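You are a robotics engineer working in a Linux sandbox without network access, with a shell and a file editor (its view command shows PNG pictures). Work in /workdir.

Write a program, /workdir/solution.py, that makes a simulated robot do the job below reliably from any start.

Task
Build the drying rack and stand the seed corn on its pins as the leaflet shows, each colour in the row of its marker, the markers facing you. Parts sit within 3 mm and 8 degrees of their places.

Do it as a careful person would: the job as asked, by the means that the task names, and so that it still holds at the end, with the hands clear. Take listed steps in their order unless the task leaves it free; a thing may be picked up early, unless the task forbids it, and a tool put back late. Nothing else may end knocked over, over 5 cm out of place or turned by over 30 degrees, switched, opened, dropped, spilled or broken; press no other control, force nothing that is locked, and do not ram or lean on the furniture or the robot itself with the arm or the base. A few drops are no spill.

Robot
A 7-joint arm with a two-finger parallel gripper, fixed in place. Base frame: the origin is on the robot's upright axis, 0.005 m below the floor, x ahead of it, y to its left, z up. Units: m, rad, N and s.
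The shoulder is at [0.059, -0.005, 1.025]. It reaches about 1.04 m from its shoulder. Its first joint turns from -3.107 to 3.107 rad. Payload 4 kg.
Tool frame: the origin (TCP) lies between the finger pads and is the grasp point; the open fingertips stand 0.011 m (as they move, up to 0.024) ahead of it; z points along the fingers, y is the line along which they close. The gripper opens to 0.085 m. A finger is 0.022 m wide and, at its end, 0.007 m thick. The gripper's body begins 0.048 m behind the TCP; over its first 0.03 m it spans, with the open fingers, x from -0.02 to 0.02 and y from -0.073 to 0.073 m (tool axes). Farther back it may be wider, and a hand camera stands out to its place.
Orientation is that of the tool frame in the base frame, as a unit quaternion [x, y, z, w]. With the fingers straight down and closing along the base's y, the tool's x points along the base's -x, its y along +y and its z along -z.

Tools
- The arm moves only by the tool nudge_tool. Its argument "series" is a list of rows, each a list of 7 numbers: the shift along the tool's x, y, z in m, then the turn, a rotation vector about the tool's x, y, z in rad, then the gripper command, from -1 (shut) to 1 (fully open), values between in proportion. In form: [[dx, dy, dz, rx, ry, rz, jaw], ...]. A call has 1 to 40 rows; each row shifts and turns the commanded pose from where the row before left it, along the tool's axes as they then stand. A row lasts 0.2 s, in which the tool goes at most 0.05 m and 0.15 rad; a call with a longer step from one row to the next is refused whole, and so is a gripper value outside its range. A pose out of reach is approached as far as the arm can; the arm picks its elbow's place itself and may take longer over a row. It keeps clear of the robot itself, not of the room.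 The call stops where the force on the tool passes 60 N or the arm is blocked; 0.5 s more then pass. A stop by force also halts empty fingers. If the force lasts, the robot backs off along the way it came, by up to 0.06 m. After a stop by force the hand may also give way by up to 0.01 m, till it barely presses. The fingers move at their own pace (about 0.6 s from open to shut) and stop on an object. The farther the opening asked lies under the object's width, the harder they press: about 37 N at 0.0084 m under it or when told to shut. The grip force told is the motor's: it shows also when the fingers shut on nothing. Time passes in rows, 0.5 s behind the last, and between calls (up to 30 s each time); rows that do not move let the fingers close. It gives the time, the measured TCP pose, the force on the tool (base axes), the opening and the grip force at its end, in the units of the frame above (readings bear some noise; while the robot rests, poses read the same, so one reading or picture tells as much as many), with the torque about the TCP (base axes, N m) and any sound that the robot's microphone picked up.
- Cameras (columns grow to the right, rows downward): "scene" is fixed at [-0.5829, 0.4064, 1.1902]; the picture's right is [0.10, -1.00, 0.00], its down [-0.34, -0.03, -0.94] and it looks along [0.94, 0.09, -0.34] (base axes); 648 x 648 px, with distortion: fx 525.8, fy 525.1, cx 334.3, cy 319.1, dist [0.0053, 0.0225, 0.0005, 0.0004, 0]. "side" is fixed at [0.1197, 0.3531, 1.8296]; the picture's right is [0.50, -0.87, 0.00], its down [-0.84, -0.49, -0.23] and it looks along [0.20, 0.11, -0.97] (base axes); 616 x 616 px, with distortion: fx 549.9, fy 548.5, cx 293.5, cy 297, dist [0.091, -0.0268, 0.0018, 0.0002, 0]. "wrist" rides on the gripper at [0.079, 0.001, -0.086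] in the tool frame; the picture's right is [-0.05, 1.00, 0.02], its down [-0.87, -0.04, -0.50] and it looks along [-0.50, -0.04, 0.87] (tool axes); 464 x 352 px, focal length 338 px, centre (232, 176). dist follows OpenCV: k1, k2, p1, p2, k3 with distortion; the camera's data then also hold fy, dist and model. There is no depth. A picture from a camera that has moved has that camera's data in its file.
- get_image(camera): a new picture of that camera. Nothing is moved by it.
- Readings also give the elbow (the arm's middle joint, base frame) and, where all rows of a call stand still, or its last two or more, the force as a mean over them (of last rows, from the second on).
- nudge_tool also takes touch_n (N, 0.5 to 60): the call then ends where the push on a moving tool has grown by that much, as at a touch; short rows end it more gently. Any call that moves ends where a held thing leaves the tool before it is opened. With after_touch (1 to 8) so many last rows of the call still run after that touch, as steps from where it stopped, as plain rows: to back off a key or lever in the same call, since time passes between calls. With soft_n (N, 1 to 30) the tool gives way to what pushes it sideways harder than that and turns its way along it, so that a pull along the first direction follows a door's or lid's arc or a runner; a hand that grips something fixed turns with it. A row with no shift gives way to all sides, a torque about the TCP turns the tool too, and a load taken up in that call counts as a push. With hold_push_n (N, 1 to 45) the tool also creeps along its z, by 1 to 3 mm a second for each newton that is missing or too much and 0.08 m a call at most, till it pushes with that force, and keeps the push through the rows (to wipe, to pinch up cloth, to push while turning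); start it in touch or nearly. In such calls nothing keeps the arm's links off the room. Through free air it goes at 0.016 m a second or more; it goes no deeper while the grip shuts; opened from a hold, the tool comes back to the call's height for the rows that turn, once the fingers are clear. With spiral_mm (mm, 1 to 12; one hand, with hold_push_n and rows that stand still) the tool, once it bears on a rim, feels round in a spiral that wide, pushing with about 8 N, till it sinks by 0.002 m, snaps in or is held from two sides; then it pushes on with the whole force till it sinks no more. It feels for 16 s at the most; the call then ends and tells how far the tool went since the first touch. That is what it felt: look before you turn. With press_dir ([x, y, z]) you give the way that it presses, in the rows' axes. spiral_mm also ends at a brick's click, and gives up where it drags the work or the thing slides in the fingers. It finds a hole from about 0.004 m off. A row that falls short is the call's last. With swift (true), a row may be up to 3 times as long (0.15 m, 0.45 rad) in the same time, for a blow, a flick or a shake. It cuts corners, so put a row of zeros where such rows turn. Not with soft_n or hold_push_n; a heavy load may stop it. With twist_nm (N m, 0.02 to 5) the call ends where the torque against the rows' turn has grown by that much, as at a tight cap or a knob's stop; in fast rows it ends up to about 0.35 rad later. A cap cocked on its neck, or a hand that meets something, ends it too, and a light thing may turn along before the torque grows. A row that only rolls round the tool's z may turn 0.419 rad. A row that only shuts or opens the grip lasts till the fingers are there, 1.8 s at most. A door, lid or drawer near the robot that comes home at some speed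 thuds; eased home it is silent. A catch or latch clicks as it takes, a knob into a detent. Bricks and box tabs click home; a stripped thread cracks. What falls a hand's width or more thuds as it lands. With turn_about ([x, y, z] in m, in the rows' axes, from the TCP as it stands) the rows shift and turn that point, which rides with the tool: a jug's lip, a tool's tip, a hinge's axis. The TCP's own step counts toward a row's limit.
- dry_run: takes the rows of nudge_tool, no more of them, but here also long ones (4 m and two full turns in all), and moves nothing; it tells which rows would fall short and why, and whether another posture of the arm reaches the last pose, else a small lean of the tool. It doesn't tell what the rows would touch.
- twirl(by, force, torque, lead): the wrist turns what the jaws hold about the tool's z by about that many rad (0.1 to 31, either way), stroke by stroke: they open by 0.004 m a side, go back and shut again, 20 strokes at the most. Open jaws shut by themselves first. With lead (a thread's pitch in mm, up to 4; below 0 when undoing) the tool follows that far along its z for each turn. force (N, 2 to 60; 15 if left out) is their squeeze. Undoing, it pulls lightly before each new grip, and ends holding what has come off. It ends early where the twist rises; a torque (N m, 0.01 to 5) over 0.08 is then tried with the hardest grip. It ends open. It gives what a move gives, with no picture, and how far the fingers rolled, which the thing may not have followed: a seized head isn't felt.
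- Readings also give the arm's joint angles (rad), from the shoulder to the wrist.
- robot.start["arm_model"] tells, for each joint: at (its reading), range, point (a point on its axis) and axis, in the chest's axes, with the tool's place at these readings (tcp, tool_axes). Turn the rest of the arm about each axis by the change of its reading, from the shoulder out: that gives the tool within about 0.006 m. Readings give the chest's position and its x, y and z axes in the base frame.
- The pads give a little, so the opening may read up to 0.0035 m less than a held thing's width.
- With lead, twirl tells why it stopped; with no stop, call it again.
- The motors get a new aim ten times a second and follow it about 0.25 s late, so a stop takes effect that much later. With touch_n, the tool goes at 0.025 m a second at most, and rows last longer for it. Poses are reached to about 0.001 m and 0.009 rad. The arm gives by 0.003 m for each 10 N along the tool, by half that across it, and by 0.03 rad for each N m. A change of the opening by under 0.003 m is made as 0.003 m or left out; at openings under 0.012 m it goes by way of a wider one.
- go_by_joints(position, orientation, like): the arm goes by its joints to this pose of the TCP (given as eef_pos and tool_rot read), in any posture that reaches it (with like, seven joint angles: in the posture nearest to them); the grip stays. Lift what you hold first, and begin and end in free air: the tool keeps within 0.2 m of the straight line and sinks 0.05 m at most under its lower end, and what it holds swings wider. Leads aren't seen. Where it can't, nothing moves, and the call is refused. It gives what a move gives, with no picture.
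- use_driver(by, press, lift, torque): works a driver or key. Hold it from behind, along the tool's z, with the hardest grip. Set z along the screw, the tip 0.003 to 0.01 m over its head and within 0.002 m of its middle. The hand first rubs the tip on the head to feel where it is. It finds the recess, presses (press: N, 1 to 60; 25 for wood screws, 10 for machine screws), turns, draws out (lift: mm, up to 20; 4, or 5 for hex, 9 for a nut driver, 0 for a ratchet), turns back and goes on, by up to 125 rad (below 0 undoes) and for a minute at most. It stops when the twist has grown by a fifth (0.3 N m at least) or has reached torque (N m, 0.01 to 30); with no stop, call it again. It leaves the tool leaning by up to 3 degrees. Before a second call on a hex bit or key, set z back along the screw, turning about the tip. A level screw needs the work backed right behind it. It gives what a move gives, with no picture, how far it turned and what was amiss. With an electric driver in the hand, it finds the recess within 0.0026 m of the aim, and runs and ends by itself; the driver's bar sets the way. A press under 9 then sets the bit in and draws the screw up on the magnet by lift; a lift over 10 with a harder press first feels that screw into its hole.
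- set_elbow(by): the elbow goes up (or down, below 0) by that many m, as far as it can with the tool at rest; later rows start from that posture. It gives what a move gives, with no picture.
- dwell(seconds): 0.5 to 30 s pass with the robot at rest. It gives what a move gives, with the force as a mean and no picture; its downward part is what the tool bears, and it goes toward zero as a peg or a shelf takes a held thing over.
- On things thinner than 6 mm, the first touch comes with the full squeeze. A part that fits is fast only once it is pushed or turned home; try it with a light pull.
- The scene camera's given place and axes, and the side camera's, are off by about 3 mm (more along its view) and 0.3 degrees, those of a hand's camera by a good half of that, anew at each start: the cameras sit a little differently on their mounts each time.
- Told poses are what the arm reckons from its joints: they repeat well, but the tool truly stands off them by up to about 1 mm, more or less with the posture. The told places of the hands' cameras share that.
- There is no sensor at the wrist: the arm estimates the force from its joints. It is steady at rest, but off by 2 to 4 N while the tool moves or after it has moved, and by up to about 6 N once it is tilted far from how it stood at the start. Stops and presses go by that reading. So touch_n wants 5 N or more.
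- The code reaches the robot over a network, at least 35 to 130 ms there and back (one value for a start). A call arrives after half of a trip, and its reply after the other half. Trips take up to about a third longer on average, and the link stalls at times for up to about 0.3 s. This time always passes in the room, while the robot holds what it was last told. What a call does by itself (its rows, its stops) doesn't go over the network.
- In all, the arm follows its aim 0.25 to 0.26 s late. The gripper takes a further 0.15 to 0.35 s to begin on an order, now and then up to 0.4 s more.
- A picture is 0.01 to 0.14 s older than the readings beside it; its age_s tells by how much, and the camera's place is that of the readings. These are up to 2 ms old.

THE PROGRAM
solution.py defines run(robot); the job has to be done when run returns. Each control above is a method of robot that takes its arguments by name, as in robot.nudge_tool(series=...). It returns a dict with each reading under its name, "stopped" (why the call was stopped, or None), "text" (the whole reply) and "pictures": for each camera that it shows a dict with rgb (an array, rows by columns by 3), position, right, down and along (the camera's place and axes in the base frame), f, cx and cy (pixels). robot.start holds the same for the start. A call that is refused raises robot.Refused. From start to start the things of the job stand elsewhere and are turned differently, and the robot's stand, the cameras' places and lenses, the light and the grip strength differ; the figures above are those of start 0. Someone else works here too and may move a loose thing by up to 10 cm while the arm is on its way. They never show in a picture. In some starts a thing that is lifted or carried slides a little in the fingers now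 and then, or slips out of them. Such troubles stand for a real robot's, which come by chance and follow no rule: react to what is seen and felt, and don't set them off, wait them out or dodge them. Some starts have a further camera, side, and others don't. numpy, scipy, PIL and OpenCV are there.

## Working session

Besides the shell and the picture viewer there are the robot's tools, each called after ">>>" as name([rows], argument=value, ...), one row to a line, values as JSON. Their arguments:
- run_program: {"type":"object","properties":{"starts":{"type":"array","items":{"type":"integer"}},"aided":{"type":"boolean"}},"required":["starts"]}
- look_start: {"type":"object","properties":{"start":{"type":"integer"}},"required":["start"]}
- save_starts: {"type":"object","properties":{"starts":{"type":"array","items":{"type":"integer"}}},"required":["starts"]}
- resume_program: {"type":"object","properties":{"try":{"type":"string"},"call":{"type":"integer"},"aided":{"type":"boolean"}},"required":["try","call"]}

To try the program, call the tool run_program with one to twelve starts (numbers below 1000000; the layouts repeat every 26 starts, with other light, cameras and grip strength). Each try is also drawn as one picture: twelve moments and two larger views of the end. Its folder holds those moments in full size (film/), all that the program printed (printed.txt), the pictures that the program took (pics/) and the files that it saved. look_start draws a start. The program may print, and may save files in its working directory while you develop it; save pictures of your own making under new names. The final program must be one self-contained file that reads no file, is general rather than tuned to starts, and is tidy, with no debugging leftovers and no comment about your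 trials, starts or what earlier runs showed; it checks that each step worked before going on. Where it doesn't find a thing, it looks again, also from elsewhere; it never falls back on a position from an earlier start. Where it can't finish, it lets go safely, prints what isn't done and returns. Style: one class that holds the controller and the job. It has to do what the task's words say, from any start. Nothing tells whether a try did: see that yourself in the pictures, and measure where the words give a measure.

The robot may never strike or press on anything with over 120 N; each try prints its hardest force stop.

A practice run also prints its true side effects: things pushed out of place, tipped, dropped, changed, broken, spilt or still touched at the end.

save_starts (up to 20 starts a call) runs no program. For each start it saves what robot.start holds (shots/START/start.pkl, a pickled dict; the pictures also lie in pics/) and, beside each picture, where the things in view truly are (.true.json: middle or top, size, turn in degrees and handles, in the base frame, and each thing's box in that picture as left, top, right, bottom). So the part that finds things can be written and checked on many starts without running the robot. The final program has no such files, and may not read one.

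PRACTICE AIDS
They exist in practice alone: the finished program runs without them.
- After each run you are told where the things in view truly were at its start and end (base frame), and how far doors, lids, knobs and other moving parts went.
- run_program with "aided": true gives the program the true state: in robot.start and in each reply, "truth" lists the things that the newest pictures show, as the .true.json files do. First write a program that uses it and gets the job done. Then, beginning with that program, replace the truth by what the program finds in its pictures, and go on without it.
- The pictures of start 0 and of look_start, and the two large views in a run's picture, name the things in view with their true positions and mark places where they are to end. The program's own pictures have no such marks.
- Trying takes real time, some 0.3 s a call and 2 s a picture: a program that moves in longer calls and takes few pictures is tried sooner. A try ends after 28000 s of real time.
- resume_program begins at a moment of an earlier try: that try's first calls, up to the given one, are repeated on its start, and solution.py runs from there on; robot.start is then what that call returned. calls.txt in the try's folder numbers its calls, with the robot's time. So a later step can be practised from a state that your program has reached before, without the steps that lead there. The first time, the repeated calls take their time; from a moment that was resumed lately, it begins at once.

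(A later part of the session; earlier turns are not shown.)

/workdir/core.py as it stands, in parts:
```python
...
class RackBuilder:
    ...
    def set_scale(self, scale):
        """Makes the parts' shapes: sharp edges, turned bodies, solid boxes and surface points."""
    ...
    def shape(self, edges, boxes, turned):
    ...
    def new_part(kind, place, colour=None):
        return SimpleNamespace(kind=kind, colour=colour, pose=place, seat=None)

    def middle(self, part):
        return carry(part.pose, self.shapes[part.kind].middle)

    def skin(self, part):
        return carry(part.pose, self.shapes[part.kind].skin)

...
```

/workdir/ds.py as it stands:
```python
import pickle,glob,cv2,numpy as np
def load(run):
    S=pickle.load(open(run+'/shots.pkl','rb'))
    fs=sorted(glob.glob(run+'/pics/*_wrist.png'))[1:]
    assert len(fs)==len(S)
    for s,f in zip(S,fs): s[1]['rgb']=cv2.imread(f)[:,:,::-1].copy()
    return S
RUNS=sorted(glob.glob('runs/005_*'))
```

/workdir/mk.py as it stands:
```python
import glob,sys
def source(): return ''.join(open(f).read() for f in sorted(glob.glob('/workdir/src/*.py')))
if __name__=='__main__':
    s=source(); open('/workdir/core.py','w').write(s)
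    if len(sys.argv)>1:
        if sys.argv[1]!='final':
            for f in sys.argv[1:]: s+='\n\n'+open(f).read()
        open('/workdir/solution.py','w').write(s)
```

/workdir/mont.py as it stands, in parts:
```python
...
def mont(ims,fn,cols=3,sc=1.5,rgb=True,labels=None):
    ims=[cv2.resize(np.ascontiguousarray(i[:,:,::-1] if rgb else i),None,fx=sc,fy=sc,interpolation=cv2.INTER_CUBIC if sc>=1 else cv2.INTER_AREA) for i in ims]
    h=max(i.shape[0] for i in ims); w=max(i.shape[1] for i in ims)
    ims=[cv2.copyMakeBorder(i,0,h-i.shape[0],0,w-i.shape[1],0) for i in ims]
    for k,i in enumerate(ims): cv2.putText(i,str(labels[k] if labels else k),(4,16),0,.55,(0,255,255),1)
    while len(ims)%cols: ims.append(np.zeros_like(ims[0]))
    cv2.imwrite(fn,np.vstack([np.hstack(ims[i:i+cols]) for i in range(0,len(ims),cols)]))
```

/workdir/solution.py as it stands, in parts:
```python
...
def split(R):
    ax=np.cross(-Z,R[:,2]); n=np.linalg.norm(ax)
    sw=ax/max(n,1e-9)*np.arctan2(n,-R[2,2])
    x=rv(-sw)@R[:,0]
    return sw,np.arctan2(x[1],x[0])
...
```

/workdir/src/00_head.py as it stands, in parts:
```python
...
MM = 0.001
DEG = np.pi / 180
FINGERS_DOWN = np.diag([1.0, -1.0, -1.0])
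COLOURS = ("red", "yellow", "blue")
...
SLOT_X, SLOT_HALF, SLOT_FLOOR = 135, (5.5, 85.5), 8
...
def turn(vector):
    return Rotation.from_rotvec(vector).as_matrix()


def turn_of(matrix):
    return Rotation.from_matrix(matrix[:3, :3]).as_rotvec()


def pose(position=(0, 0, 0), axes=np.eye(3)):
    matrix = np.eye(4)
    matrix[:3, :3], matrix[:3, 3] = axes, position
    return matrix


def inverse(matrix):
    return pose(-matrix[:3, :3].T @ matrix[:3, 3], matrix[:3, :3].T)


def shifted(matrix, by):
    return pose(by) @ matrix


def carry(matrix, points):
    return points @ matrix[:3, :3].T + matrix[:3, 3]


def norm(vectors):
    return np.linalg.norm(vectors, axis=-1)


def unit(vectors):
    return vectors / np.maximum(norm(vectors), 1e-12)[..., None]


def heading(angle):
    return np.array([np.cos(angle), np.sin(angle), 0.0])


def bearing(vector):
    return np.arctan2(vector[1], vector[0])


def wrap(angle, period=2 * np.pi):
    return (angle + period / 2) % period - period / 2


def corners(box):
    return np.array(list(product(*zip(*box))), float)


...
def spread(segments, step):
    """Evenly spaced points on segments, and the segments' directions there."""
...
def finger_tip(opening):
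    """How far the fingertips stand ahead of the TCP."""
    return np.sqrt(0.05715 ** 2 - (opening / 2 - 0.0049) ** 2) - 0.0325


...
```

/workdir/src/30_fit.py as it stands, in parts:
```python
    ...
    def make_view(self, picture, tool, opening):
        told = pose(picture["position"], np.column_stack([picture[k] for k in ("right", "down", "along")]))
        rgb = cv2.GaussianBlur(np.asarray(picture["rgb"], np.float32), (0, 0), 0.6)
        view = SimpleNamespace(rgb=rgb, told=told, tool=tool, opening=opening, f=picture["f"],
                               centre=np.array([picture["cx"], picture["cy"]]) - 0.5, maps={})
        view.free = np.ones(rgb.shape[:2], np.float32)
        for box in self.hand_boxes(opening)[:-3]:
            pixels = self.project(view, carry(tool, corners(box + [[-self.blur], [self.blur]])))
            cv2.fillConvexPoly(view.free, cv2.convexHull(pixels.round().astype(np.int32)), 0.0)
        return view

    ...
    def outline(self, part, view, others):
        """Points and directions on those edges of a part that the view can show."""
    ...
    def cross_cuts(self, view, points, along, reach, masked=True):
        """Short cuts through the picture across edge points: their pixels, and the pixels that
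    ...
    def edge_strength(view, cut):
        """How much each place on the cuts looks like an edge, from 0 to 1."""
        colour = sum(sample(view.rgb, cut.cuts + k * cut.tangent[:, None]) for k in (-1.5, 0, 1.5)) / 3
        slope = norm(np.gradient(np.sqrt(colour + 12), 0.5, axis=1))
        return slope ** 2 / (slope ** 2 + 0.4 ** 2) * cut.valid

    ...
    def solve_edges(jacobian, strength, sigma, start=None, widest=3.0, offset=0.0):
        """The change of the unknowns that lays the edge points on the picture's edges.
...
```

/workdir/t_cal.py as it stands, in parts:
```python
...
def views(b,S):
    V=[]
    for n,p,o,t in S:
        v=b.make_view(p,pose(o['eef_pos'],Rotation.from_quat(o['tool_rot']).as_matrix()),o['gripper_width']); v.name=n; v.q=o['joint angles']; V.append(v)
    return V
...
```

View /workdir/v/a.png

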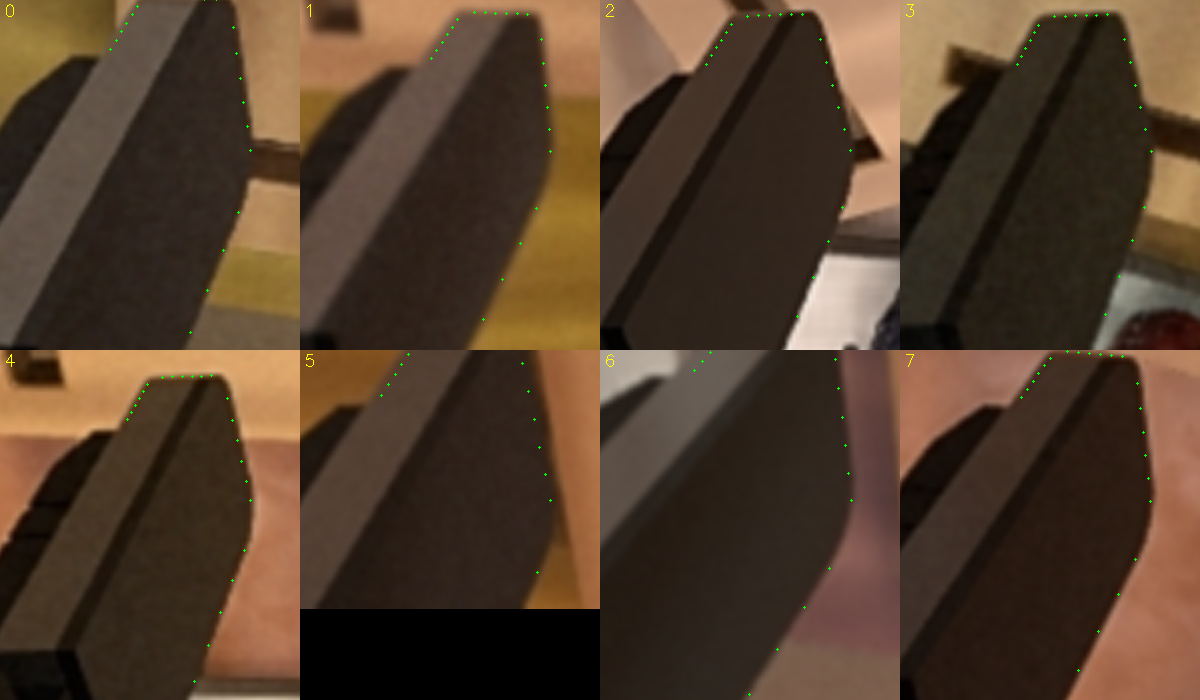

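```bash
cd /workdir
python3 - <<'E'
import re
s=open('src/00_head.py').read()
s=s.replace("- (opening / 2 - 0.0049) ** 2) - 0.0325","- (opening / 2 - 0.0049) ** 2) + 0.0105 * opening - 0.0335")
s=s.replace('''def corners(box):''','''def swing_to(direction, start=Z):
    """The shortest turn that takes one direction to another, as a rotation vector."""
    axis = np.cross(start, direction)
    return unit(axis) * np.arctan2(norm(axis), start @ direction)


def tool_axes(yaw, swing=(0, 0, 0)):
    """Fingers down with the camera on the side given by yaw, then swung."""
    return turn(swing) @ turn(yaw * Z) @ FINGERS_DOWN


def yaw_and_swing(tool):
    swing = swing_to(tool[:3, 2], -Z)
    return bearing(turn(-swing) @ tool[:3, 0]), swing


def corners(box):''')
open('src/00_head.py','w').write(s)
E
cat > src/10_motion.py <<'E'
    def __init__(self, robot):
        self.robot = robot
        start, model = robot.start, robot.start["arm_model"]
        joints = np.array(model["point"])
        self.shoulder = np.array(start["chest position"]) + (*joints[0, :2], joints[1, 2])
        self.upper_arm, self.forearm = norm(joints[3] - joints[1]), norm(joints[5] - joints[3])
        self.hand_length = norm(model["tcp"] - joints[5])
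        self.note(start)
        self.aim, self.jaw = self.tool, 1.0
        self.camera_fix = np.eye(4)
        self.parts = []
        self.set_scale(1.0)
        self.mount = inverse(self.tool) @ self.look().told

    # ------------------------------------------------------------------ the arm

    def note(self, reading):
        self.reading = reading
        self.tool = pose(reading["eef_pos"], Rotation.from_quat(reading["tool_rot"]).as_matrix())
        self.opening = reading["gripper_width"]
        self.force = np.array(reading["ft_force"], float)
        self.joints = np.array(reading["joint angles"], float)

    def posture(self, tool):
        """The joint angles that reach a tool pose with the elbow up, and the reach to spare."""
        wrist = tool[:3, 3] - self.hand_length * tool[:3, 2] - self.shoulder
        a, b, c = self.upper_arm, self.forearm, norm(wrist)
        elbow = np.arccos(np.clip((c * c - a * a - b * b) / (2 * a * b), -1, 1))
        lift = np.arccos(wrist[2] / c) - np.arctan2(b * np.sin(elbow), a + b * np.cos(elbow))
        hand = turn(-(lift + elbow) * Y) @ turn(-bearing(wrist) * Z) @ tool[:3, :3]
        bend = np.arccos(np.clip(hand[2, 2], -1, 1))
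        twist = bearing(hand[:, 2])
        roll = np.arctan2(hand[0, 1] - hand[1, 0], -hand[0, 0] - hand[1, 1])
        return np.array([bearing(wrist), lift, 0, elbow, -twist, bend, twist - roll]), a + b - c

    def strain(self, tool):
        """How near a tool pose is to the arm's limits: 0 is easy, 1 and more is out of reach."""
        joints, spare = self.posture(tool)
        return max(0, (0.06 - spare) / 0.045, (joints[3] - 2.2) / 0.27, (joints[5] - 1.75) / 0.24,
                   (abs(joints[4] + joints[6]) - 2.0) / 1.3)

    def line(self, start, goal, step=0.04, turn_step=0.12):
        """Poses along a straight move. A large roll goes the way that the last joint has room for."""
        (yaw0, swing0), (yaw1, swing1) = yaw_and_swing(start), yaw_and_swing(goal)
        roll = wrap(yaw1 - yaw0)
        if abs(roll) > 20 * DEG or norm((goal - start)[:2, 3]) > 0.1:
            now, first, last = (self.posture(tool)[0] for tool in (self.tool, start, goal))
            wound = first[4] + first[6]
            if start is self.aim:
                wound += 2 * np.pi * np.round((self.joints[4] + self.joints[6] - now[4] - now[6]) / (2 * np.pi))
            wanted = last[4] + last[6] - wound + wrap(last[0] - first[0])
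            roll = wanted + wrap(roll - wanted)
        shift = goal[:3, 3] - start[:3, 3]
        count = int(np.ceil(max(1, norm(shift) / step, (norm(swing1 - swing0) + abs(roll)) / turn_step)))
        return [pose(start[:3, 3] + t * shift, tool_axes(yaw0 + t * roll, swing0 + t * (swing1 - swing0)))
                for t in np.arange(1, count + 1) / count]

    def rows(self, poses):
        steps = [inverse(a) @ b for a, b in zip([self.aim] + poses, poses)]
        return [[float(v) for v in (*step[:3, 3], *turn_of(step), self.jaw)] for step in steps]

    def follow(self, poses, **options):
        """Moves through poses. False if the move was stopped or fell short."""
        for first in range(0, len(poses), 40):
            some = poses[first:first + 40]
            self.note(self.robot.nudge_tool(series=self.rows(some), **options))
            if self.reading["stopped"] or "out of reach" in self.reading["text"]:
                self.aim = self.tool
                return False
            self.aim = some[-1]
        return True

    def move(self, goal, step=0.04, turn_step=0.12, **options):
        return self.follow(self.line(self.aim, goal, step, turn_step) + [goal], **options)

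    def grip(self, opening):
        self.jaw = float(np.clip(opening / 0.0425 - 1, -1, 1))
        self.follow([self.aim])

    def look(self):
        picture = self.robot.get_image(camera="wrist")["pictures"]["wrist"]
        return self.make_view(picture, self.tool, self.opening)

    def viewpoint(self, target, distance, yaw, slant=0.0):
        """The tool pose from which the camera looks at a target, slanted from straight down toward yaw."""
        along, right = np.sin(slant) * heading(yaw) - np.cos(slant) * Z, heading(yaw - np.pi / 2)
        camera = pose(target - distance * along, np.column_stack([right, np.cross(along, right), along]))
        tool = camera @ inverse(self.mount)
        return pose(tool[:3, 3], turn(turn_of(tool)))

E
sed -i 's/box + \[\[-self.blur\], \[self.blur\]\]/box + [[-3 * MM], [3 * MM]]/' src/30_fit.py
cat >> src/30_fit.py <<'E'
    @staticmethod
    def search_edges(jacobian, strength, sigma):
        """A wide random search for the change of the unknowns that meets the most edges."""
        random = np.random.default_rng(0)
        some = random.permutation(len(strength))[:350]
        jacobian, strength = jacobian[some] * sigma, ndimage.gaussian_filter1d(strength[some], 1.5, axis=1)
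        strength[:, [0, -1]] = 0
        half, rows = strength.shape[1] // 2, np.arange(len(some))
        best = np.zeros((1, len(sigma)))
        for width in (1.2, 0.5, 0.25, 0.1):
            tries = best[random.integers(len(best), size=1500)] + width * random.normal(size=(1500, len(sigma)))
            tries = np.vstack([best, tries])
            places = np.clip(np.rint(2 * tries @ jacobian.T).astype(int) + half, 0, 2 * half)
            score = strength[rows, places].mean(1) - 0.003 * (tries ** 2).sum(1)
            best = tries[np.argsort(-score)[:20]]
        return best[0] * sigma

    def evidence(self, part, view, others, reach):
        """The cuts across a part's outline in a view, with their edge strengths."""
        points, along = self.outline(part, view, others)
        if len(points) < 4:
            return None
        cut = self.cross_cuts(view, points, along, reach)
        if len(cut.points) < 4:
            return None
        cut.strength, cut.view = self.edge_strength(view, cut), view
        return cut

    def fit(self, part, views, shift, tilt, axes=np.eye(3), pivot=None):
        """Moves a part's pose till its edges lie on those in the views.

        shift (mm) and tilt (degrees) tell how far it may be off, along and about the given axes.
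        Gives the share of the outline that the views bear out."""
        sigma = np.concatenate([np.broadcast_to(shift, 3) * MM, np.broadcast_to(tilt, 3) * DEG])
        others = [p for p in self.parts if norm(self.middle(p) - self.middle(part)) < 0.35]
        pivot = self.middle(part) if pivot is None else pivot
        size = norm(self.skin(part) - pivot).max()
        zoom = max(view.f / norm(self.camera(view)[:3, 3] - pivot) for view in views)
        wide = int(np.clip(2.5 * zoom * np.hypot(sigma[:3].max(), sigma[3:].max() * size), 5, 45))
        total, support = np.zeros(6), 0.0
        for stage, reach in enumerate((wide, 5, 4)):
            cuts = [c for c in (self.evidence(part, view, others, reach) for view in views) if c]
            if not cuts:
                return 0.0
            jacobian = np.vstack([np.hstack([c.gain @ axes, np.cross(c.points - pivot, c.gain) @ axes]) for c in cuts])
            strength = np.vstack([c.strength for c in cuts])
            start = self.search_edges(jacobian, strength, sigma) if stage == 0 else None
            change, weight, _ = self.solve_edges(jacobian, strength, sigma, start, 1.5, total)
            total, support = total + change, weight.mean()
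            part.pose = pose(pivot + axes @ change[:3], turn(axes @ change[3:])) @ shifted(part.pose, -pivot)
            pivot = pivot + axes @ change[:3]
        return support

    def finger_evidence(self, view, reach):
        tip, segments = finger_tip(view.opening), []
        for side in (-1, 1):
            inner, outer = side * view.opening / 2, side * (view.opening / 2 + 0.0072)
            path = [(-0.0106, inner, tip - 0.03), (-0.0106, inner, tip), (0.0091, inner, tip),
                    (0.0091, outer, tip), (0.0091, outer, tip - 0.008)]
            segments += list(zip(path, path[1:]))
        segments = np.array([[0.9, 0.1], [0.1, 0.9]]) @ np.array(segments)
        cut = self.cross_cuts(view, *spread(carry(view.tool, segments), 1.5 * MM), reach, masked=False)
        cut.strength, cut.view = self.edge_strength(view, cut), view
        return cut

    def calibrate(self, base, views):
        """Finds the base's pose, the kit's size and the camera's true seat on the hand together,
        from the edges of the base and of the fingers. Each view may stand a little off as well."""
        sigma = np.array([0.01] * 3 + [1e-5, 1e-5, 0.03, 0.02] + [0.003] * 3 + [0.004] * 3 + [0.0003] * 3 * len(views))
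        for reach, widest in ((12, 6), (6, 2), (4, 1.2), (4, 1)):
            blocks, strengths = [], []
            for number, view in enumerate(views):
                camera = self.camera(view)
                on_base = self.evidence(base, view, self.parts, reach)
                for cut in filter(None, (on_base, self.finger_evidence(view, reach))):
                    block = np.zeros((len(cut.points), len(sigma)))
                    block[:, 7:10] = -cut.gain @ camera[:3, :3]
                    block[:, 10:13] = -np.cross(cut.points - camera[:3, 3], cut.gain) @ camera[:3, :3]
                    if cut is on_base:
                        arm = cut.points - base.pose[:3, 3]
                        block[:, :7] = np.column_stack([cut.gain, np.cross(arm, cut.gain), (arm * cut.gain).sum(1)])
                        block[:, 13 + 3 * number:16 + 3 * number] = cut.gain
                    blocks.append(block)
                    strengths.append(cut.strength)
            change, weight, _ = self.solve_edges(np.vstack(blocks), np.vstack(strengths), sigma, widest=widest)
            base.pose = pose(base.pose[:3, 3] + change[:3], turn(change[3:6]) @ base.pose[:3, :3])
            self.set_scale(self.scale * (1 + change[6]))
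            self.camera_fix = self.camera_fix @ pose(change[7:10], turn(change[10:13]))
        return weight.mean()

E
cat > dev.py <<'E'
# ---- development wrapper (never part of the final file)
import pickle as _pk, copy as _cp, time as _tm, traceback as _tb, sys as _sys
np.set_printoptions(precision=2, suppress=True, linewidth=220)
_LOG = open("log.txt", "w", buffering=1)
def P(T):
    return "[%.1f %.1f %.1f | yaw %.2f tilt %.2f]" % (*(T[:3, 3] * 1e3), bearing(T[:3, 0]) / DEG, np.arccos(np.clip(T[2, 2], -1, 1)) / DEG)
class Spy:
    def __init__(s, r):
        s._r = r; s.start = dict(r.start); s.Refused = r.Refused; s.n = 0; s.truth = None; s.t = 0
        s.start.setdefault("arm_model", {'point': [[0.06, 0.0, -0.1284], [0.0587, -0.0052, 0.0], [0.117, -0.026, 0.2012], [0.1736, -0.0353, 0.4037], [0.3226, 0.0839, 0.3196], [0.3998, 0.142, 0.2762], [0.3999, 0.1424, 0.1087]], 'tcp': [0.4001, 0.1426, -0.0333]})
    def __getattr__(s, name):
        def f(**k):
            o = getattr(s._r, name)(**k); s.n += 1; s.t = o.get("time", s.t)
            if name == "get_image": s.truth = o.get("truth")
            extra = [l for l in o["text"].split("\n") if l.split(":")[0] not in ("time", "eef_pos", "tool_rot", "ft_force", "torque", "gripper_width", "gripper_force", "joint angles", "elbow", "joints allow a turn about the tool's z of", "chest position", "chest axes", "taken", "every row is in reach")]
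            extra = [l for l in extra if "mean" not in l]
            if extra: L("   >>", name, {a: b for a, b in k.items() if a != "series"}, " / ".join(extra)[:260])
            return o
        return f
def L(*a): print("%d %.0fs" % (SPY.n, SPY.t), *a, file=_LOG)
class Dev(RackBuilder):
    def __init__(s, robot):
        s.meta = []; s.snaps = []
        super().__init__(robot)
    def make_view(s, picture, tool, opening):
        v = super().make_view(picture, tool, opening); v.id = len(s.meta)
        s.meta.append(({k: x for k, x in picture.items() if k != "rgb"}, tool, opening, SPY.truth, SPY.n)); return v
    def true_of(s, part):
        T = [t for t in SPY.truth or [] if part.kind in t["name"]]
        if not T: return ""
        t = min(T, key=lambda t: norm(t["centre"] - s.middle(part))); d = (s.middle(part) - t["centre"]) * 1e3
        return "TRUE d%s yaw %s tilt %s" % (d.round(1), t["yaw"], t["tilt"]) if norm(d) < 30 else ""
    def fit(s, part, views, *a, **k):
        before = part.pose.copy(); r = super().fit(part, views, *a, **k)
        s.snaps.append(dict(n=SPY.n, kind=part.kind, colour=part.colour, before=before, after=part.pose.copy(), views=[v.id for v in views], a=a, k=k, parts=[_cp.copy(p) for p in s.parts if p is not part], fix=s.camera_fix, scale=s.scale))
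        L("  fit#%d" % (len(s.snaps) - 1), _sys._getframe(1).f_code.co_name, part.kind, part.colour or "", "v", [v.id for v in views][-3:], "sup %.2f" % r, P(part.pose), "d", ((part.pose - before)[:3, 3] * 1e3).round(1), (turn_of(part.pose @ inverse(before)) / DEG).round(1), s.true_of(part))
        return r
    def st(s, name, goal=None):
        goal = s.aim if goal is None else goal
        L(name, "err(tool)", ((inverse(goal) @ s.tool)[:3, 3] * 1e3).round(1), (turn_of(inverse(goal) @ s.tool) * 1e3).round(), "F", s.force, "T", s.reading["torque"], "w", s.opening, s.reading["gripper_force"])
    def dump(s):
        _pk.dump((s.meta, s.snaps), open("rec.pkl", "wb"))
def run(robot):
    global SPY
    SPY = Spy(robot); b = Dev(SPY); t0 = _tm.time(); c0 = _tm.process_time()
    try: main(b)
    except Exception: L(_tb.format_exc()); print(_tb.format_exc()[-500:])
    finally: b.dump(); L("real %.0f cpu %.0f" % (_tm.time() - t0, _tm.process_time() - c0))
def main(b): b.run()
E
cat > exp0.py <<'E'
def from_truth(b, T):
    for t in T:
        kind = [k for k in ("base", "side", "rail", "marker", "ear") if k in t["name"]][0]
        col = ([c for c in COLOURS if t["name"].startswith(c)] + [None])[0]
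        if kind == "base": b.set_scale(t["size"][0] / .32)
        R = turn(Z * (t["yaw"] + (90 if kind == "side" else 0)) * DEG)
        b.parts.append(b.new_part(kind, pose(np.array(t["centre"]) - b.shapes[kind].middle[2] * Z, R), col))
def prep(b):
    from_truth(b, b.robot.start["truth"])
    base = b.parts[0]; B = b.middle(base); az = bearing(B - b.shoulder)
    V = []
    b.move(b.viewpoint(B, .4, az)); V.append(b.look()); L(b.joints, b.posture(b.tool))
    for h, y in ((.22, -2.2), (.15, -.8), (.22, .8), (.15, 2.2)):
        b.move(pose(B + h * Z, tool_axes(az + y))); V.append(b.look()); L(b.joints, b.posture(b.tool))
    b.move(b.viewpoint(B, .35, az + 1.5, .2)); V.append(b.look()); L(b.joints, b.posture(b.tool))
    L("cal", b.calibrate(base, V), b.scale, b.camera_fix[:3, 3] * 1e3, P(base.pose), b.true_of(base))
    return base, B, az
def hop(b, goal, z=.97):
    up = b.aim.copy(); up[2, 3] = max(z, up[2, 3]); b.move(up)
    g = goal.copy(); g[2, 3] = max(z, g[2, 3]); b.move(g); b.move(goal)
E
cat > exp.py <<'E'
def main(b):
    base, B, az = prep(b)
    side = b.parts[2]; M = b.middle(side); V = []
    for y in (-.6, .8):
        hop(b, b.viewpoint(M, .25, bearing(M) + y, .4)); V.append(b.look()); L(b.joints, b.posture(b.tool))
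    b.fit(side, V, 2, (.5, .5, 1))
    G = pose((10 * b.mm, 0, 56 * b.mm), tool_axes(np.pi))
    b.grip(.026); hop(b, side.pose @ G); b.st("at"); b.grip(0); b.st("shut")
    held = inverse(b.tool) @ side.pose; L(P(held))
    def inhand():
        side.pose = b.tool @ held; b.fit(side, [b.look()], (1, 1, 1), (.5, 1, .5), b.tool[:3, :3], b.tool[:3, 3]); h = inverse(b.tool) @ side.pose
        L("held", h[:3, 3] * 1e3, turn_of(h @ G) * 1e3); return h
    inhand()
    b.move(shifted(b.aim, .05 * Z), .01); b.st("lift"); held = inhand()
    seat = base.pose @ pose((SLOT_X * b.mm, 0, SLOT_FLOOR * b.mm), turn(Z * np.pi / 2))
    hop(b, seat @ pose((0, .025, .03)) @ inverse(held)); held = inhand()
    for off in (0, 1, -1, 1.6, -1.6, 2.4):
        b.move(seat @ pose((0, .025, .03)) @ inverse(held)); side.pose = b.tool @ held
        b.fit(base, [b.look()], (1, 1, .2), (.01, .01, .3))
        seat = base.pose @ pose((SLOT_X * b.mm, 0, SLOT_FLOOR * b.mm), turn(Z * np.pi / 2))
        home = seat @ inverse(held)
        goal = seat @ pose((0, off * MM, .014)) @ inverse(held)
        b.move(goal, .01); b.st("off %s above" % off, goal)
        for i in range(3):
            b.follow([goal @ inverse(b.tool) @ b.aim] * 2); b.st("   corr", goal)
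        b.move(shifted(b.aim, -.017 * Z), .002, touch_n=8); b.st("   down", home); b.st("   vs aim")
        b.follow([b.aim] * 3); b.st("   wait", home)
        if off == 2.4:
            b.follow([b.aim] * 3, hold_push_n=10, spiral_mm=4); b.st("   spiral", home); b.aim = b.tool
        b.move(shifted(b.aim, .025 * Z), .005); b.st("   up"); held = inhand()
    b.fit(base, [b.look()], (1, 1, .2), (.01, .01, .3))
E
python3 mk.py dev.py exp0.py exp.py
```

```text
(no output)
```

>>> run_program(starts=[4], aided=true)

```text
start 4: the program ran to its end; ended at 153 s after 95 calls; force stops 0; side effects: seed side1 is still touched; picture: runs/006_start4/film.png
truly, at the start (base frame, m): drying rack base middle [0.383, 0.358, 0.752], turned -141.0 degrees; stepped side middle [0.14, 0.671, 0.793], turned 121.0 degrees; stepped side middle [0.161, 0.635, 0.793], turned 121.0 degrees; pin rail middle [0.178, 0.587, 0.77], turned -152.0 degrees; red name marker middle [0.697, 0.096, 0.768], turned -88.0 degrees; red corn ear middle [0.644, 0.091, 0.796], turned -178.0 degrees; red corn ear middle [0.552, 0.199, 0.796], turned -72.0 degrees; red corn ear middle [0.408, 0.061, 0.789], turned -124.0 degrees; pin rail middle [0.199, 0.562, 0.77], turned -153.0 degrees; yellow name marker middle [0.618, 0.032, 0.768], turned 112.0 degrees; yellow corn ear middle [0.561, 0.298, 0.789], turned -68.0 degrees; yellow corn ear middle [0.533, 0.089, 0.796], turned 100.0 degrees; yellow corn ear middle [0.764, 0.167, 0.789], turned 128.0 degrees; pin rail middle [0.23, 0.533, 0.77], turned -156.0 degrees; blue name marker middle [0.427, 0.11, 0.775], turned 129.0 degrees; blue corn ear middle [0.666, 0.2, 0.796], turned 46.0 degrees
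truly, at the end (base frame, m): drying rack base middle [0.378, 0.351, 0.752], turned -141.0 degrees; stepped side middle [0.14, 0.671, 0.793], turned 121.0 degrees; stepped side middle [0.277, 0.268, 0.813], turned -141.0 degrees; pin rail middle [0.178, 0.587, 0.77], turned -152.0 degrees; red name marker middle [0.697, 0.096, 0.768], turned -88.0 degrees; red corn ear middle [0.644, 0.091, 0.796], turned -178.0 degrees; red corn ear middle [0.552, 0.199, 0.796], turned -72.0 degrees; red corn ear middle [0.408, 0.061, 0.789], turned -124.0 degrees; pin rail middle [0.199, 0.562, 0.77], turned -153.0 degrees; yellow name marker middle [0.618, 0.032, 0.768], turned 112.0 degrees; yellow corn ear middle [0.561, 0.298, 0.789], turned -68.0 degrees; yellow corn ear middle [0.533, 0.089, 0.796], turned 100.0 degrees; yellow corn ear middle [0.764, 0.167, 0.789], turned 128.0 degrees; pin rail middle [0.23, 0.533, 0.77], turned -156.0 degrees; blue name marker middle [0.427, 0.11, 0.775], turned 129.0 degrees; blue corn ear middle [0.666, 0.2, 0.796], turned 46.0 degrees
```

```bash
cd /workdir; cut -c1-230 $(ls -d runs/* | tail -1)/log.txt
```

```text
3 8s [1.51 0.05 0.71 1.95 0.   0.67 0.01] (array([ 0.85,  0.06,  0.  ,  1.93,  0.08,  0.68, -0.07]), np.float64(0.30865417640621867))
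5 14s [ 1.48  0.67  1.12  1.5  -0.6   1.36 -1.68] (array([ 0.84,  0.48,  0.  ,  1.48,  0.  ,  1.19, -2.21]), np.float64(0.18742345030700314))
7 17s [ 1.28  0.62  0.72  1.62 -0.45  1.08 -0.41] (array([ 0.84,  0.55,  0.  ,  1.6 , -0.  ,  1.  , -0.81]), np.float64(0.21674612663191128))
9 21s [ 1.06  0.48  0.35  1.49 -0.17  1.2   0.94] (array([0.84, 0.47, 0.  , 1.48, 0.  , 1.19, 0.79]), np.float64(0.18843000287488765))
11 24s [ 0.83  0.55 -0.    1.6   0.01  0.99  2.19] (array([0.84, 0.55, 0.  , 1.6 , 0.01, 0.99, 2.19]), np.float64(0.2172312078715778))
13 28s [ 0.27  0.65 -0.05  1.38 -0.61  1.43  2.19] (array([ 0.3 ,  0.64,  0.  ,  1.39, -0.63,  1.44,  2.21]), np.float64(0.16543186316859804))
13 28s cal 0.9160046505906506 0.9582764706136053 [ 2.11 -1.2   3.16] [382.8 358.3 742.6 | yaw -140.91 tilt 0.00] TRUE d[-0.2  0.3 -0.8] yaw -141.0 tilt 0
17 40s [ 1.73  0.68 -0.23  1.82  1.41  0.97 -2.26] (array([ 1.89,  0.66,  0.  ,  1.83,  1.32,  0.84, -2.22]), np.float64(0.2783014787346913))
21 47s [ 0.23  1.18 -1.35  1.8   0.98  0.41  0.34] (array([ 0.93,  0.66,  0.  ,  1.83, -1.4 ,  0.79,  2.29]), np.float64(0.27943000939205437))
21 47s   fit#0 main side  v [7, 8] sup 0.90 [160.9 635.5 750.1 | yaw -149.10 tilt 0.11] d [-0.1  0.5 -0.9] [ 0.1  0.1 -0.1] TRUE d[-0.   0.5 -0.8] yaw 121.0 tilt 0
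25 57s at err(tool) [ 2.  -0.7 -1.2] [-1.  5.  5.] F [ 1.  -0.2 -0.6] T [0.08, 0.17, 0.07] w 0.026 0.1
26 58s shut err(tool) [ 2.1 -0.6 -1.1] [-3.  4.  5.] F [ 1.6 -0.7 -0.2] T [0.0, 0.14, 0.08] w 0.0095 20.8
26 58s [7.3 0.4 54.8 | yaw 179.70 tilt 179.71]
27 58s   fit#1 inhand side  v [9] sup 0.91 [161.5 636.2 749.7 | yaw -149.38 tilt 1.21] d [ 0.6  0.6 -0.4] [ 0.2 -1.2 -0.3] TRUE d[-0.4 -0.  -1.2] yaw 121.0 tilt 0
27 58s held [ 8.06  0.12 55.18] [-5.11 16.31 -0.27]
28 60s lift err(tool) [ 1.5 -0.9 -1.1] [-1.  5.  5.] F [ 0.9  0.7 -2.1] T [0.16, 0.18, 0.11] w 0.0095 20.8
29 60s   fit#2 inhand side  v [10] sup 0.90 [160.9 636.5 799.2 | yaw -149.31 tilt 1.46] d [ 0.7  0.9 -0.9] [ 0.6 -1.3 -0.2] TRUE d[ 0.  -0.  -1.6] yaw 121.0 tilt 0
29 60s held [ 8.31 -0.03 55.62] [-0.56 21.02 -1.51]
33 67s   fit#3 inhand side  v [11] sup 0.90 [301.3 293.8 780.2 | yaw -50.93 tilt 0.48] d [-0.3  0.4  0. ] [0.3 0.4 0.1] TRUE d[ 0.5 -0.4 -1.6] yaw -141.0 tilt 1
33 67s held [ 8.82 -0.06 55.59] [ 1.44 29.86 -2.59]
35 68s   fit#4 main base  v [12] sup 0.91 [383.4 358.6 742.5 | yaw -140.79 tilt 0.00] d [ 0.6  0.3 -0.1] [ 0.  -0.   0.1] TRUE d[ 0.4  0.6 -0.9] yaw -141.0 tilt 0
36 70s off 0 above err(tool) [ 0.4  0.7 -0.5] [1. 1. 2.] F [ 2.6 -0.2  0.6] T [0.36, 0.34, 0.09] w 0.0095 20.9
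37 71s    corr err(tool) [-0.1  0.2  0.2] [1. 1. 2.] F [2.7 0.3 0.3] T [0.23, 0.35, 0.02] w 0.0095 21.1
38 72s    corr err(tool) [0.  0.1 0.2] [1. 1. 2.] F [2.7 0.2 0.4] T [0.24, 0.36, 0.01] w 0.0095 20.8
39 73s    corr err(tool) [-0.   0.1 -0.8] [-6. -4. -6.] F [ 2.5  0.4 -0.3] T [0.2, 0.21, -0.02] w 0.0095 20.5
40 76s    down err(tool) [ 0.2 -0.1  1.2] [-6.  5. -5.] F [ 2.3 -1.3  6.9] T [0.32, 0.44, 0.09] w 0.0095 21.4
40 76s    vs aim err(tool) [ 0.3  0.9 -1.9] [-3.  8.  3.] F [ 2.3 -1.3  6.9] T [0.32, 0.44, 0.09] w 0.0095 21.4
41 77s    wait err(tool) [ 0.3 -0.1  1.3] [-6.  5. -5.] F [ 2.2 -1.1  6.7] T [0.32, 0.44, 0.09] w 0.0095 20.3
42 79s    up err(tool) [ 1.   0.6 -1. ] [-2. -1.  1.] F [ 0.2  0.2 -1.6] T [0.07, 0.08, 0.04] w 0.0095 20.7
43 79s   fit#5 inhand side  v [13] sup 0.88 [282.0 277.3 774.4 | yaw -51.12 tilt 0.47] d [-0.8  0.2  1.5] [ 0.4  0.5 -0.7] TRUE d[-0.9 -0.  -0.4] yaw -141.0 tilt 1
43 79s held [ 9.39 -0.53 54.07] [ 3.57 41.31  9.78]
45 80s   fit#6 main base  v [14] sup 0.87 [383.3 358.6 742.5 | yaw -140.84 tilt 0.00] d [-0.1 -0.1  0. ] [ 0. -0. -0.] TRUE d[ 0.3  0.6 -0.9] yaw -141.0 tilt 0
46 82s off 1 above err(tool) [ 1.5  0.3 -0.5] [2. 0. 5.] F [1.8 0.  0.6] T [-0.03, 0.16, 0.1] w 0.0095 20.6
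47 82s    corr err(tool) [-0.2  0.8 -0.3] [ 2.  0. -4.] F [0.9 0.  0.5] T [-0.04, 0.08, 0.11] w 0.0095 20.8
48 84s    corr err(tool) [-0.8  0.1  0. ] [ 2.  0. -4.] F [0.9 0.  0.2] T [0.0, 0.12, 0.12] w 0.0095 20.9
49 85s    corr err(tool) [ 0.6 -0.1  0.3] [-4. -4.  5.] F [ 1.9  0.1 -0.8] T [0.08, 0.23, 0.11] w 0.0095 20.8
50 87s    >> nudge_tool {'touch_n': 8} stopped in row 9: the force on the tool changed by as much as was asked; the commanded pose now lies on the row's line, as far along as the tool got
50 87s    down err(tool) [ 0.3  0.1 -1.1] [-5.  3. 10.] F [ 1.5 -1.   0.8] T [0.28, 0.4, -0.06] w 0.0095 20.7
50 87s    vs aim err(tool) [0. 0. 0.] [0. 0. 0.] F [ 1.5 -1.   0.8] T [0.28, 0.4, -0.06] w 0.0095 20.7
51 88s    wait err(tool) [ 0.3  0.1 -1.1] [-5.  3. 10.] F [ 1.7 -0.9  0.7] T [0.32, 0.38, -0.04] w 0.0095 20.9
52 90s    up err(tool) [ 0.2  0.4 -0.6] [-1. -2. -4.] F [ 0.3 -0.2 -1.6] T [0.16, 0.06, -0.03] w 0.0095 21.3
53 90s   fit#7 inhand side  v [15] sup 0.92 [283.5 278.0 777.2 | yaw -50.74 tilt 0.58] d [0.2 0.1 0.3] [ 0.  -0.3  0.4] TRUE d[-0.9 -0.2  0.3] yaw -141.0 tilt 1
53 90s held [ 9.39 -0.31 53.81] [-0.11 38.78  3.29]
55 91s   fit#8 main base  v [16] sup 0.87 [383.3 358.6 742.5 | yaw -140.77 tilt 0.00] d [-0. -0. -0.] [ 0.  -0.   0.1] TRUE d[ 0.3 -0.4 -0.9] yaw -141.0 tilt 0
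56 93s off -1 above err(tool) [ 0.2  0.1 -0.4] [ 2. -4. -0.] F [0.6 0.2 0.5] T [0.13, 0.07, 0.02] w 0.0095 20.1
57 94s    corr err(tool) [ 0.2  0.1 -0.2] [-4.  3. -0.] F [0.6 0.  0.1] T [0.27, 0.09, 0.07] w 0.0095 20.5
58 95s    corr err(tool) [ 0.4  0.  -0.1] [ 2. -4. -0.] F [ 1.  -0.2  0.2] T [0.29, 0.21, 0.01] w 0.0095 20.4
59 96s    corr err(tool) [-0.4  0.8  0.2] [ 2. -4. -0.] F [ 0.2 -0.3  0.6] T [0.32, 0.11, 0.03] w 0.0095 20.5
60 98s    >> nudge_tool {'touch_n': 8} stopped in row 7: the force on the tool changed by as much as was asked; the commanded pose now lies on the row's line, as far along as the tool got
60 98s    down err(tool) [-0.5 -0.5 -6.4] [-3. -9. -2.] F [1.  0.2 0.6] T [0.0, 0.15, -0.05] w 0.0095 20.9
60 98s    vs aim err(tool) [0. 0. 0.] [0. 0. 0.] F [1.  0.2 0.6] T [0.0, 0.15, -0.05] w 0.0095 20.9
61 99s    wait err(tool) [-1.6 -0.7 -6.5] [-4.  3.  2.] F [1.5 1.5 0.5] T [-0.01, -0.09, -0.07] w 0.0095 20.5
62 101s    up err(tool) [-0.6 -0.4 -0.8] [ 1. 13. -0.] F [ 2.   0.8 -2.5] T [0.02, 0.22, 0.06] w 0.0095 20.9
63 101s   fit#9 inhand side  v [17] sup 0.86 [283.9 275.8 780.3 | yaw -50.37 tilt 0.78] d [ 1.   0.1 -2. ] [-0.5 -0.8  0.3] TRUE d[ 0.4  0.1 -2.5] yaw -141.0 tilt 3
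63 101s held [ 8.92  0.52 55.88] [-5.09 22.68 -1.48]
65 102s   fit#10 main base  v [18] sup 0.88 [383.4 358.7 742.5 | yaw -140.72 tilt 0.00] d [0.1 0.1 0. ] [ 0.  -0.   0.1] TRUE d[ 0.4 -0.3 -0.9] yaw -141.0 tilt 0
66 104s off 1.6 above err(tool) [-0.9 -0.3 -0.8] [ 6. 13.  2.] F [2.1 2.6 2.2] T [-0.32, 0.29, -0.01] w 0.0095 20.7
67 105s    corr err(tool) [ 0.3 -0.2  0.7] [ 3. -3. -4.] F [1.3 1.5 1.4] T [-0.19, 0.32, 0.21] w 0.0095 21.2
68 106s    corr err(tool) [ 0.3 -0.2 -0.4] [-6.  3. -4.] F [0.  1.4 1.1] T [-0.13, 0.06, 0.15] w 0.0095 21.3
69 107s    corr err(tool) [-0.2  0.6 -0. ] [ 3. -3.  5.] F [-0.2  0.7  0.6] T [0.08, -0.01, 0.18] w 0.0095 21.2
70 110s    down err(tool) [0.3 1.2 1.8] [5. 7. 5.] F [-1.1 -1.8  6.7] T [0.2, 0.41, 0.04] w 0.0095 20.4
70 110s    vs aim err(tool) [-0.1 -1.2 -1.7] [ 8. 20. -1.] F [-1.1 -1.8  6.7] T [0.2, 0.41, 0.04] w 0.0095 20.4
71 111s    wait err(tool) [0.3 1.2 1.8] [5. 7. 5.] F [-1.  -1.6  6.3] T [0.18, 0.43, 0.01] w 0.0095 20.8
72 113s    up err(tool) [ 0.2  0.2 -0.7] [ 3.  9. -1.] F [ 1.7  1.3 -1.7] T [-0.15, 0.38, 0.06] w 0.0095 20.9
73 113s   fit#11 inhand side  v [19] sup 0.92 [284.2 278.6 774.0 | yaw -51.04 tilt 0.93] d [-1.  -0.1  1.7] [ 0.8  0.9 -0. ] TRUE d[-0.3  0.1 -0.8] yaw -141.0 tilt 1
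73 113s held [ 9.43 -0.27 54.13] [-1.65 42.57 -0.81]
75 114s   fit#12 main base  v [20] sup 0.90 [383.7 358.8 742.4 | yaw -140.73 tilt 0.01] d [ 0.2  0.1 -0.1] [ 0. -0. -0.] TRUE d[-0.3  0.8 -1. ] yaw -141.0 tilt 0
76 116s off -1.6 above err(tool) [ 0.6 -0.6 -0.8] [ 4. 11.  1.] F [0.9 0.7 0.7] T [0.08, 0.2, 0.04] w 0.0095 21.2
77 117s    corr err(tool) [-0.7  0.6 -0.1] [ 4. -2.  1.] F [0.  0.5 0.8] T [0.23, -0.02, 0.04] w 0.0095 20.8
78 118s    corr err(tool) [ 0.1 -0.3  0.3] [-8.  1.  1.] F [0.7 0.3 0.3] T [0.19, 0.18, 0.04] w 0.0095 20.6
79 119s    corr err(tool) [ 0.1 -0.4 -0.4] [3. 1. 1.] F [ 0.5  0.2 -0.9] T [0.19, 0.05, 0.09] w 0.0095 20.5
80 121s    >> nudge_tool {'touch_n': 8} stopped in row 10: the force on the tool changed by as much as was asked; the commanded pose now lies on the row's line, as far along as the tool got
80 121s    down err(tool) [ 0.1 -0.8 -0.5] [-2.  9.  3.] F [ 2.3  0.5 -0.3] T [0.2, 0.24, -0.02] w 0.0095 20.6
80 121s    vs aim err(tool) [0. 0. 0.] [0. 0. 0.] F [ 2.3  0.5 -0.3] T [0.2, 0.24, -0.02] w 0.0095 20.6
81 122s    wait err(tool) [ 0.2 -0.7 -0.6] [-2.  9.  3.] F [ 1.8  0.  -0.2] T [0.18, 0.25, 0.0] w 0.0095 20.7
82 124s    up err(tool) [ 1.1 -0.1 -1.3] [0. 0. 0.] F [ 1.2 -0.7 -4.1] T [0.19, 0.16, -0.05] w 0.0095 20.9
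83 124s   fit#13 inhand side  v [21] sup 0.88 [282.3 277.5 776.8 | yaw -51.08 tilt 0.28] d [ 0.6 -0.3 -0. ] [-0.3 -0.5 -0.2] TRUE d[ 0.2  0.3 -1. ] yaw -141.0 tilt 0
83 124s held [ 8.85 -0.03 54.19] [-4.55 32.85  2.78]
85 126s   fit#14 main base  v [22] sup 0.89 [383.5 358.6 742.3 | yaw -140.71 tilt 0.01] d [-0.2 -0.1 -0.1] [ 0. -0.  0.] TRUE d[-0.5  0.6 -1.1] yaw -141.0 tilt 0
86 127s off 2.4 above err(tool) [ 0.  -0.1 -0.7] [ 6. -1. -4.] F [ 1.8  0.6 -0.3] T [0.12, 0.27, 0.1] w 0.0095 20.9
87 128s    corr err(tool) [ 0.4  0.2 -0. ] [-8.  1.  5.] F [ 1.5  0.6 -0.2] T [0.05, 0.21, 0.1] w 0.0095 21.3
88 129s    corr err(tool) [0.4 0.4 0.2] [ 6. -1. -4.] F [ 0.7  1.1 -0.5] T [0.02, 0.08, 0.15] w 0.0095 20.7
89 130s    corr err(tool) [-0.4 -0.6 -0.4] [-4.  2.  0.] F [ 1.   0.5 -0.8] T [0.11, 0.26, -0.03] w 0.0095 20.8
90 132s    >> nudge_tool {'touch_n': 8} stopped in row 9: the force on the tool changed by as much as was asked; the commanded pose now lies on the row's line, as far along as the tool got
90 132s    down err(tool) [-0.1  0.5 -0.1] [-1.  3.  2.] F [ 1.  -0.5  2.7] T [0.14, 0.28, 0.06] w 0.0095 20.9
90 132s    vs aim err(tool) [0. 0. 0.] [0. 0. 0.] F [ 1.  -0.5  2.7] T [0.14, 0.28, 0.06] w 0.0095 20.9
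91 134s    wait err(tool) [-0.   0.6 -0.1] [3. 1. 2.] F [-0.6 -1.7  3.3] T [0.06, 0.27, 0.05] w 0.0095 20.2
92 151s    >> nudge_tool {'hold_push_n': 10, 'spiral_mm': 4} the tool went since the first touch: [-0.0032, -0.0066, -0.0004]
92 151s    spiral err(tool) [-2.9 -5.9  0.3] [-21.   3.   7.] F [8.2 2.5 8.3] T [0.24, 0.41, 0.1] w 0.0095 20.5
93 153s    up err(tool) [ 0.9 -4.6  4.4] [17. -1. -0.] F [ 1.5 -0.5 -1.9] T [0.05, 0.27, -0.08] w 0.0095 21.2
94 153s   fit#15 inhand side  v [23] sup 0.90 [276.6 268.6 771.0 | yaw -50.80 tilt 0.86] d [-0.3 -0.   0.7] [0.4 0.8 0.3] TRUE d[ 0.   0.2 -0.9] yaw -141.0 tilt 0
94 153s held [ 9.   -0.27 53.46] [ 1.64 46.15 -2.22]
95 153s   fit#16 main base  v [24] sup 0.13 [382.2 357.6 742.3 | yaw -141.44 tilt 0.01] d [-1.3 -1.1 -0.1] [ 0.  -0.  -0.7] TRUE d[ 4.2  6.6 -1.1] yaw -141.0 tilt 0
95 153s real 168 cpu 1
```

```bash
cd /workdir
export OMP_NUM_THREADS=1; python3 -c "
from ds import *; from mont import *
ims=[]
for r in RUNS:
    S=load(r)
    ims+= [S[7][1]['rgb']]
mont(ims,'v/a.png',4,1,labels=[r[-2:] for r in RUNS])
"
```

```text
(no output)
```

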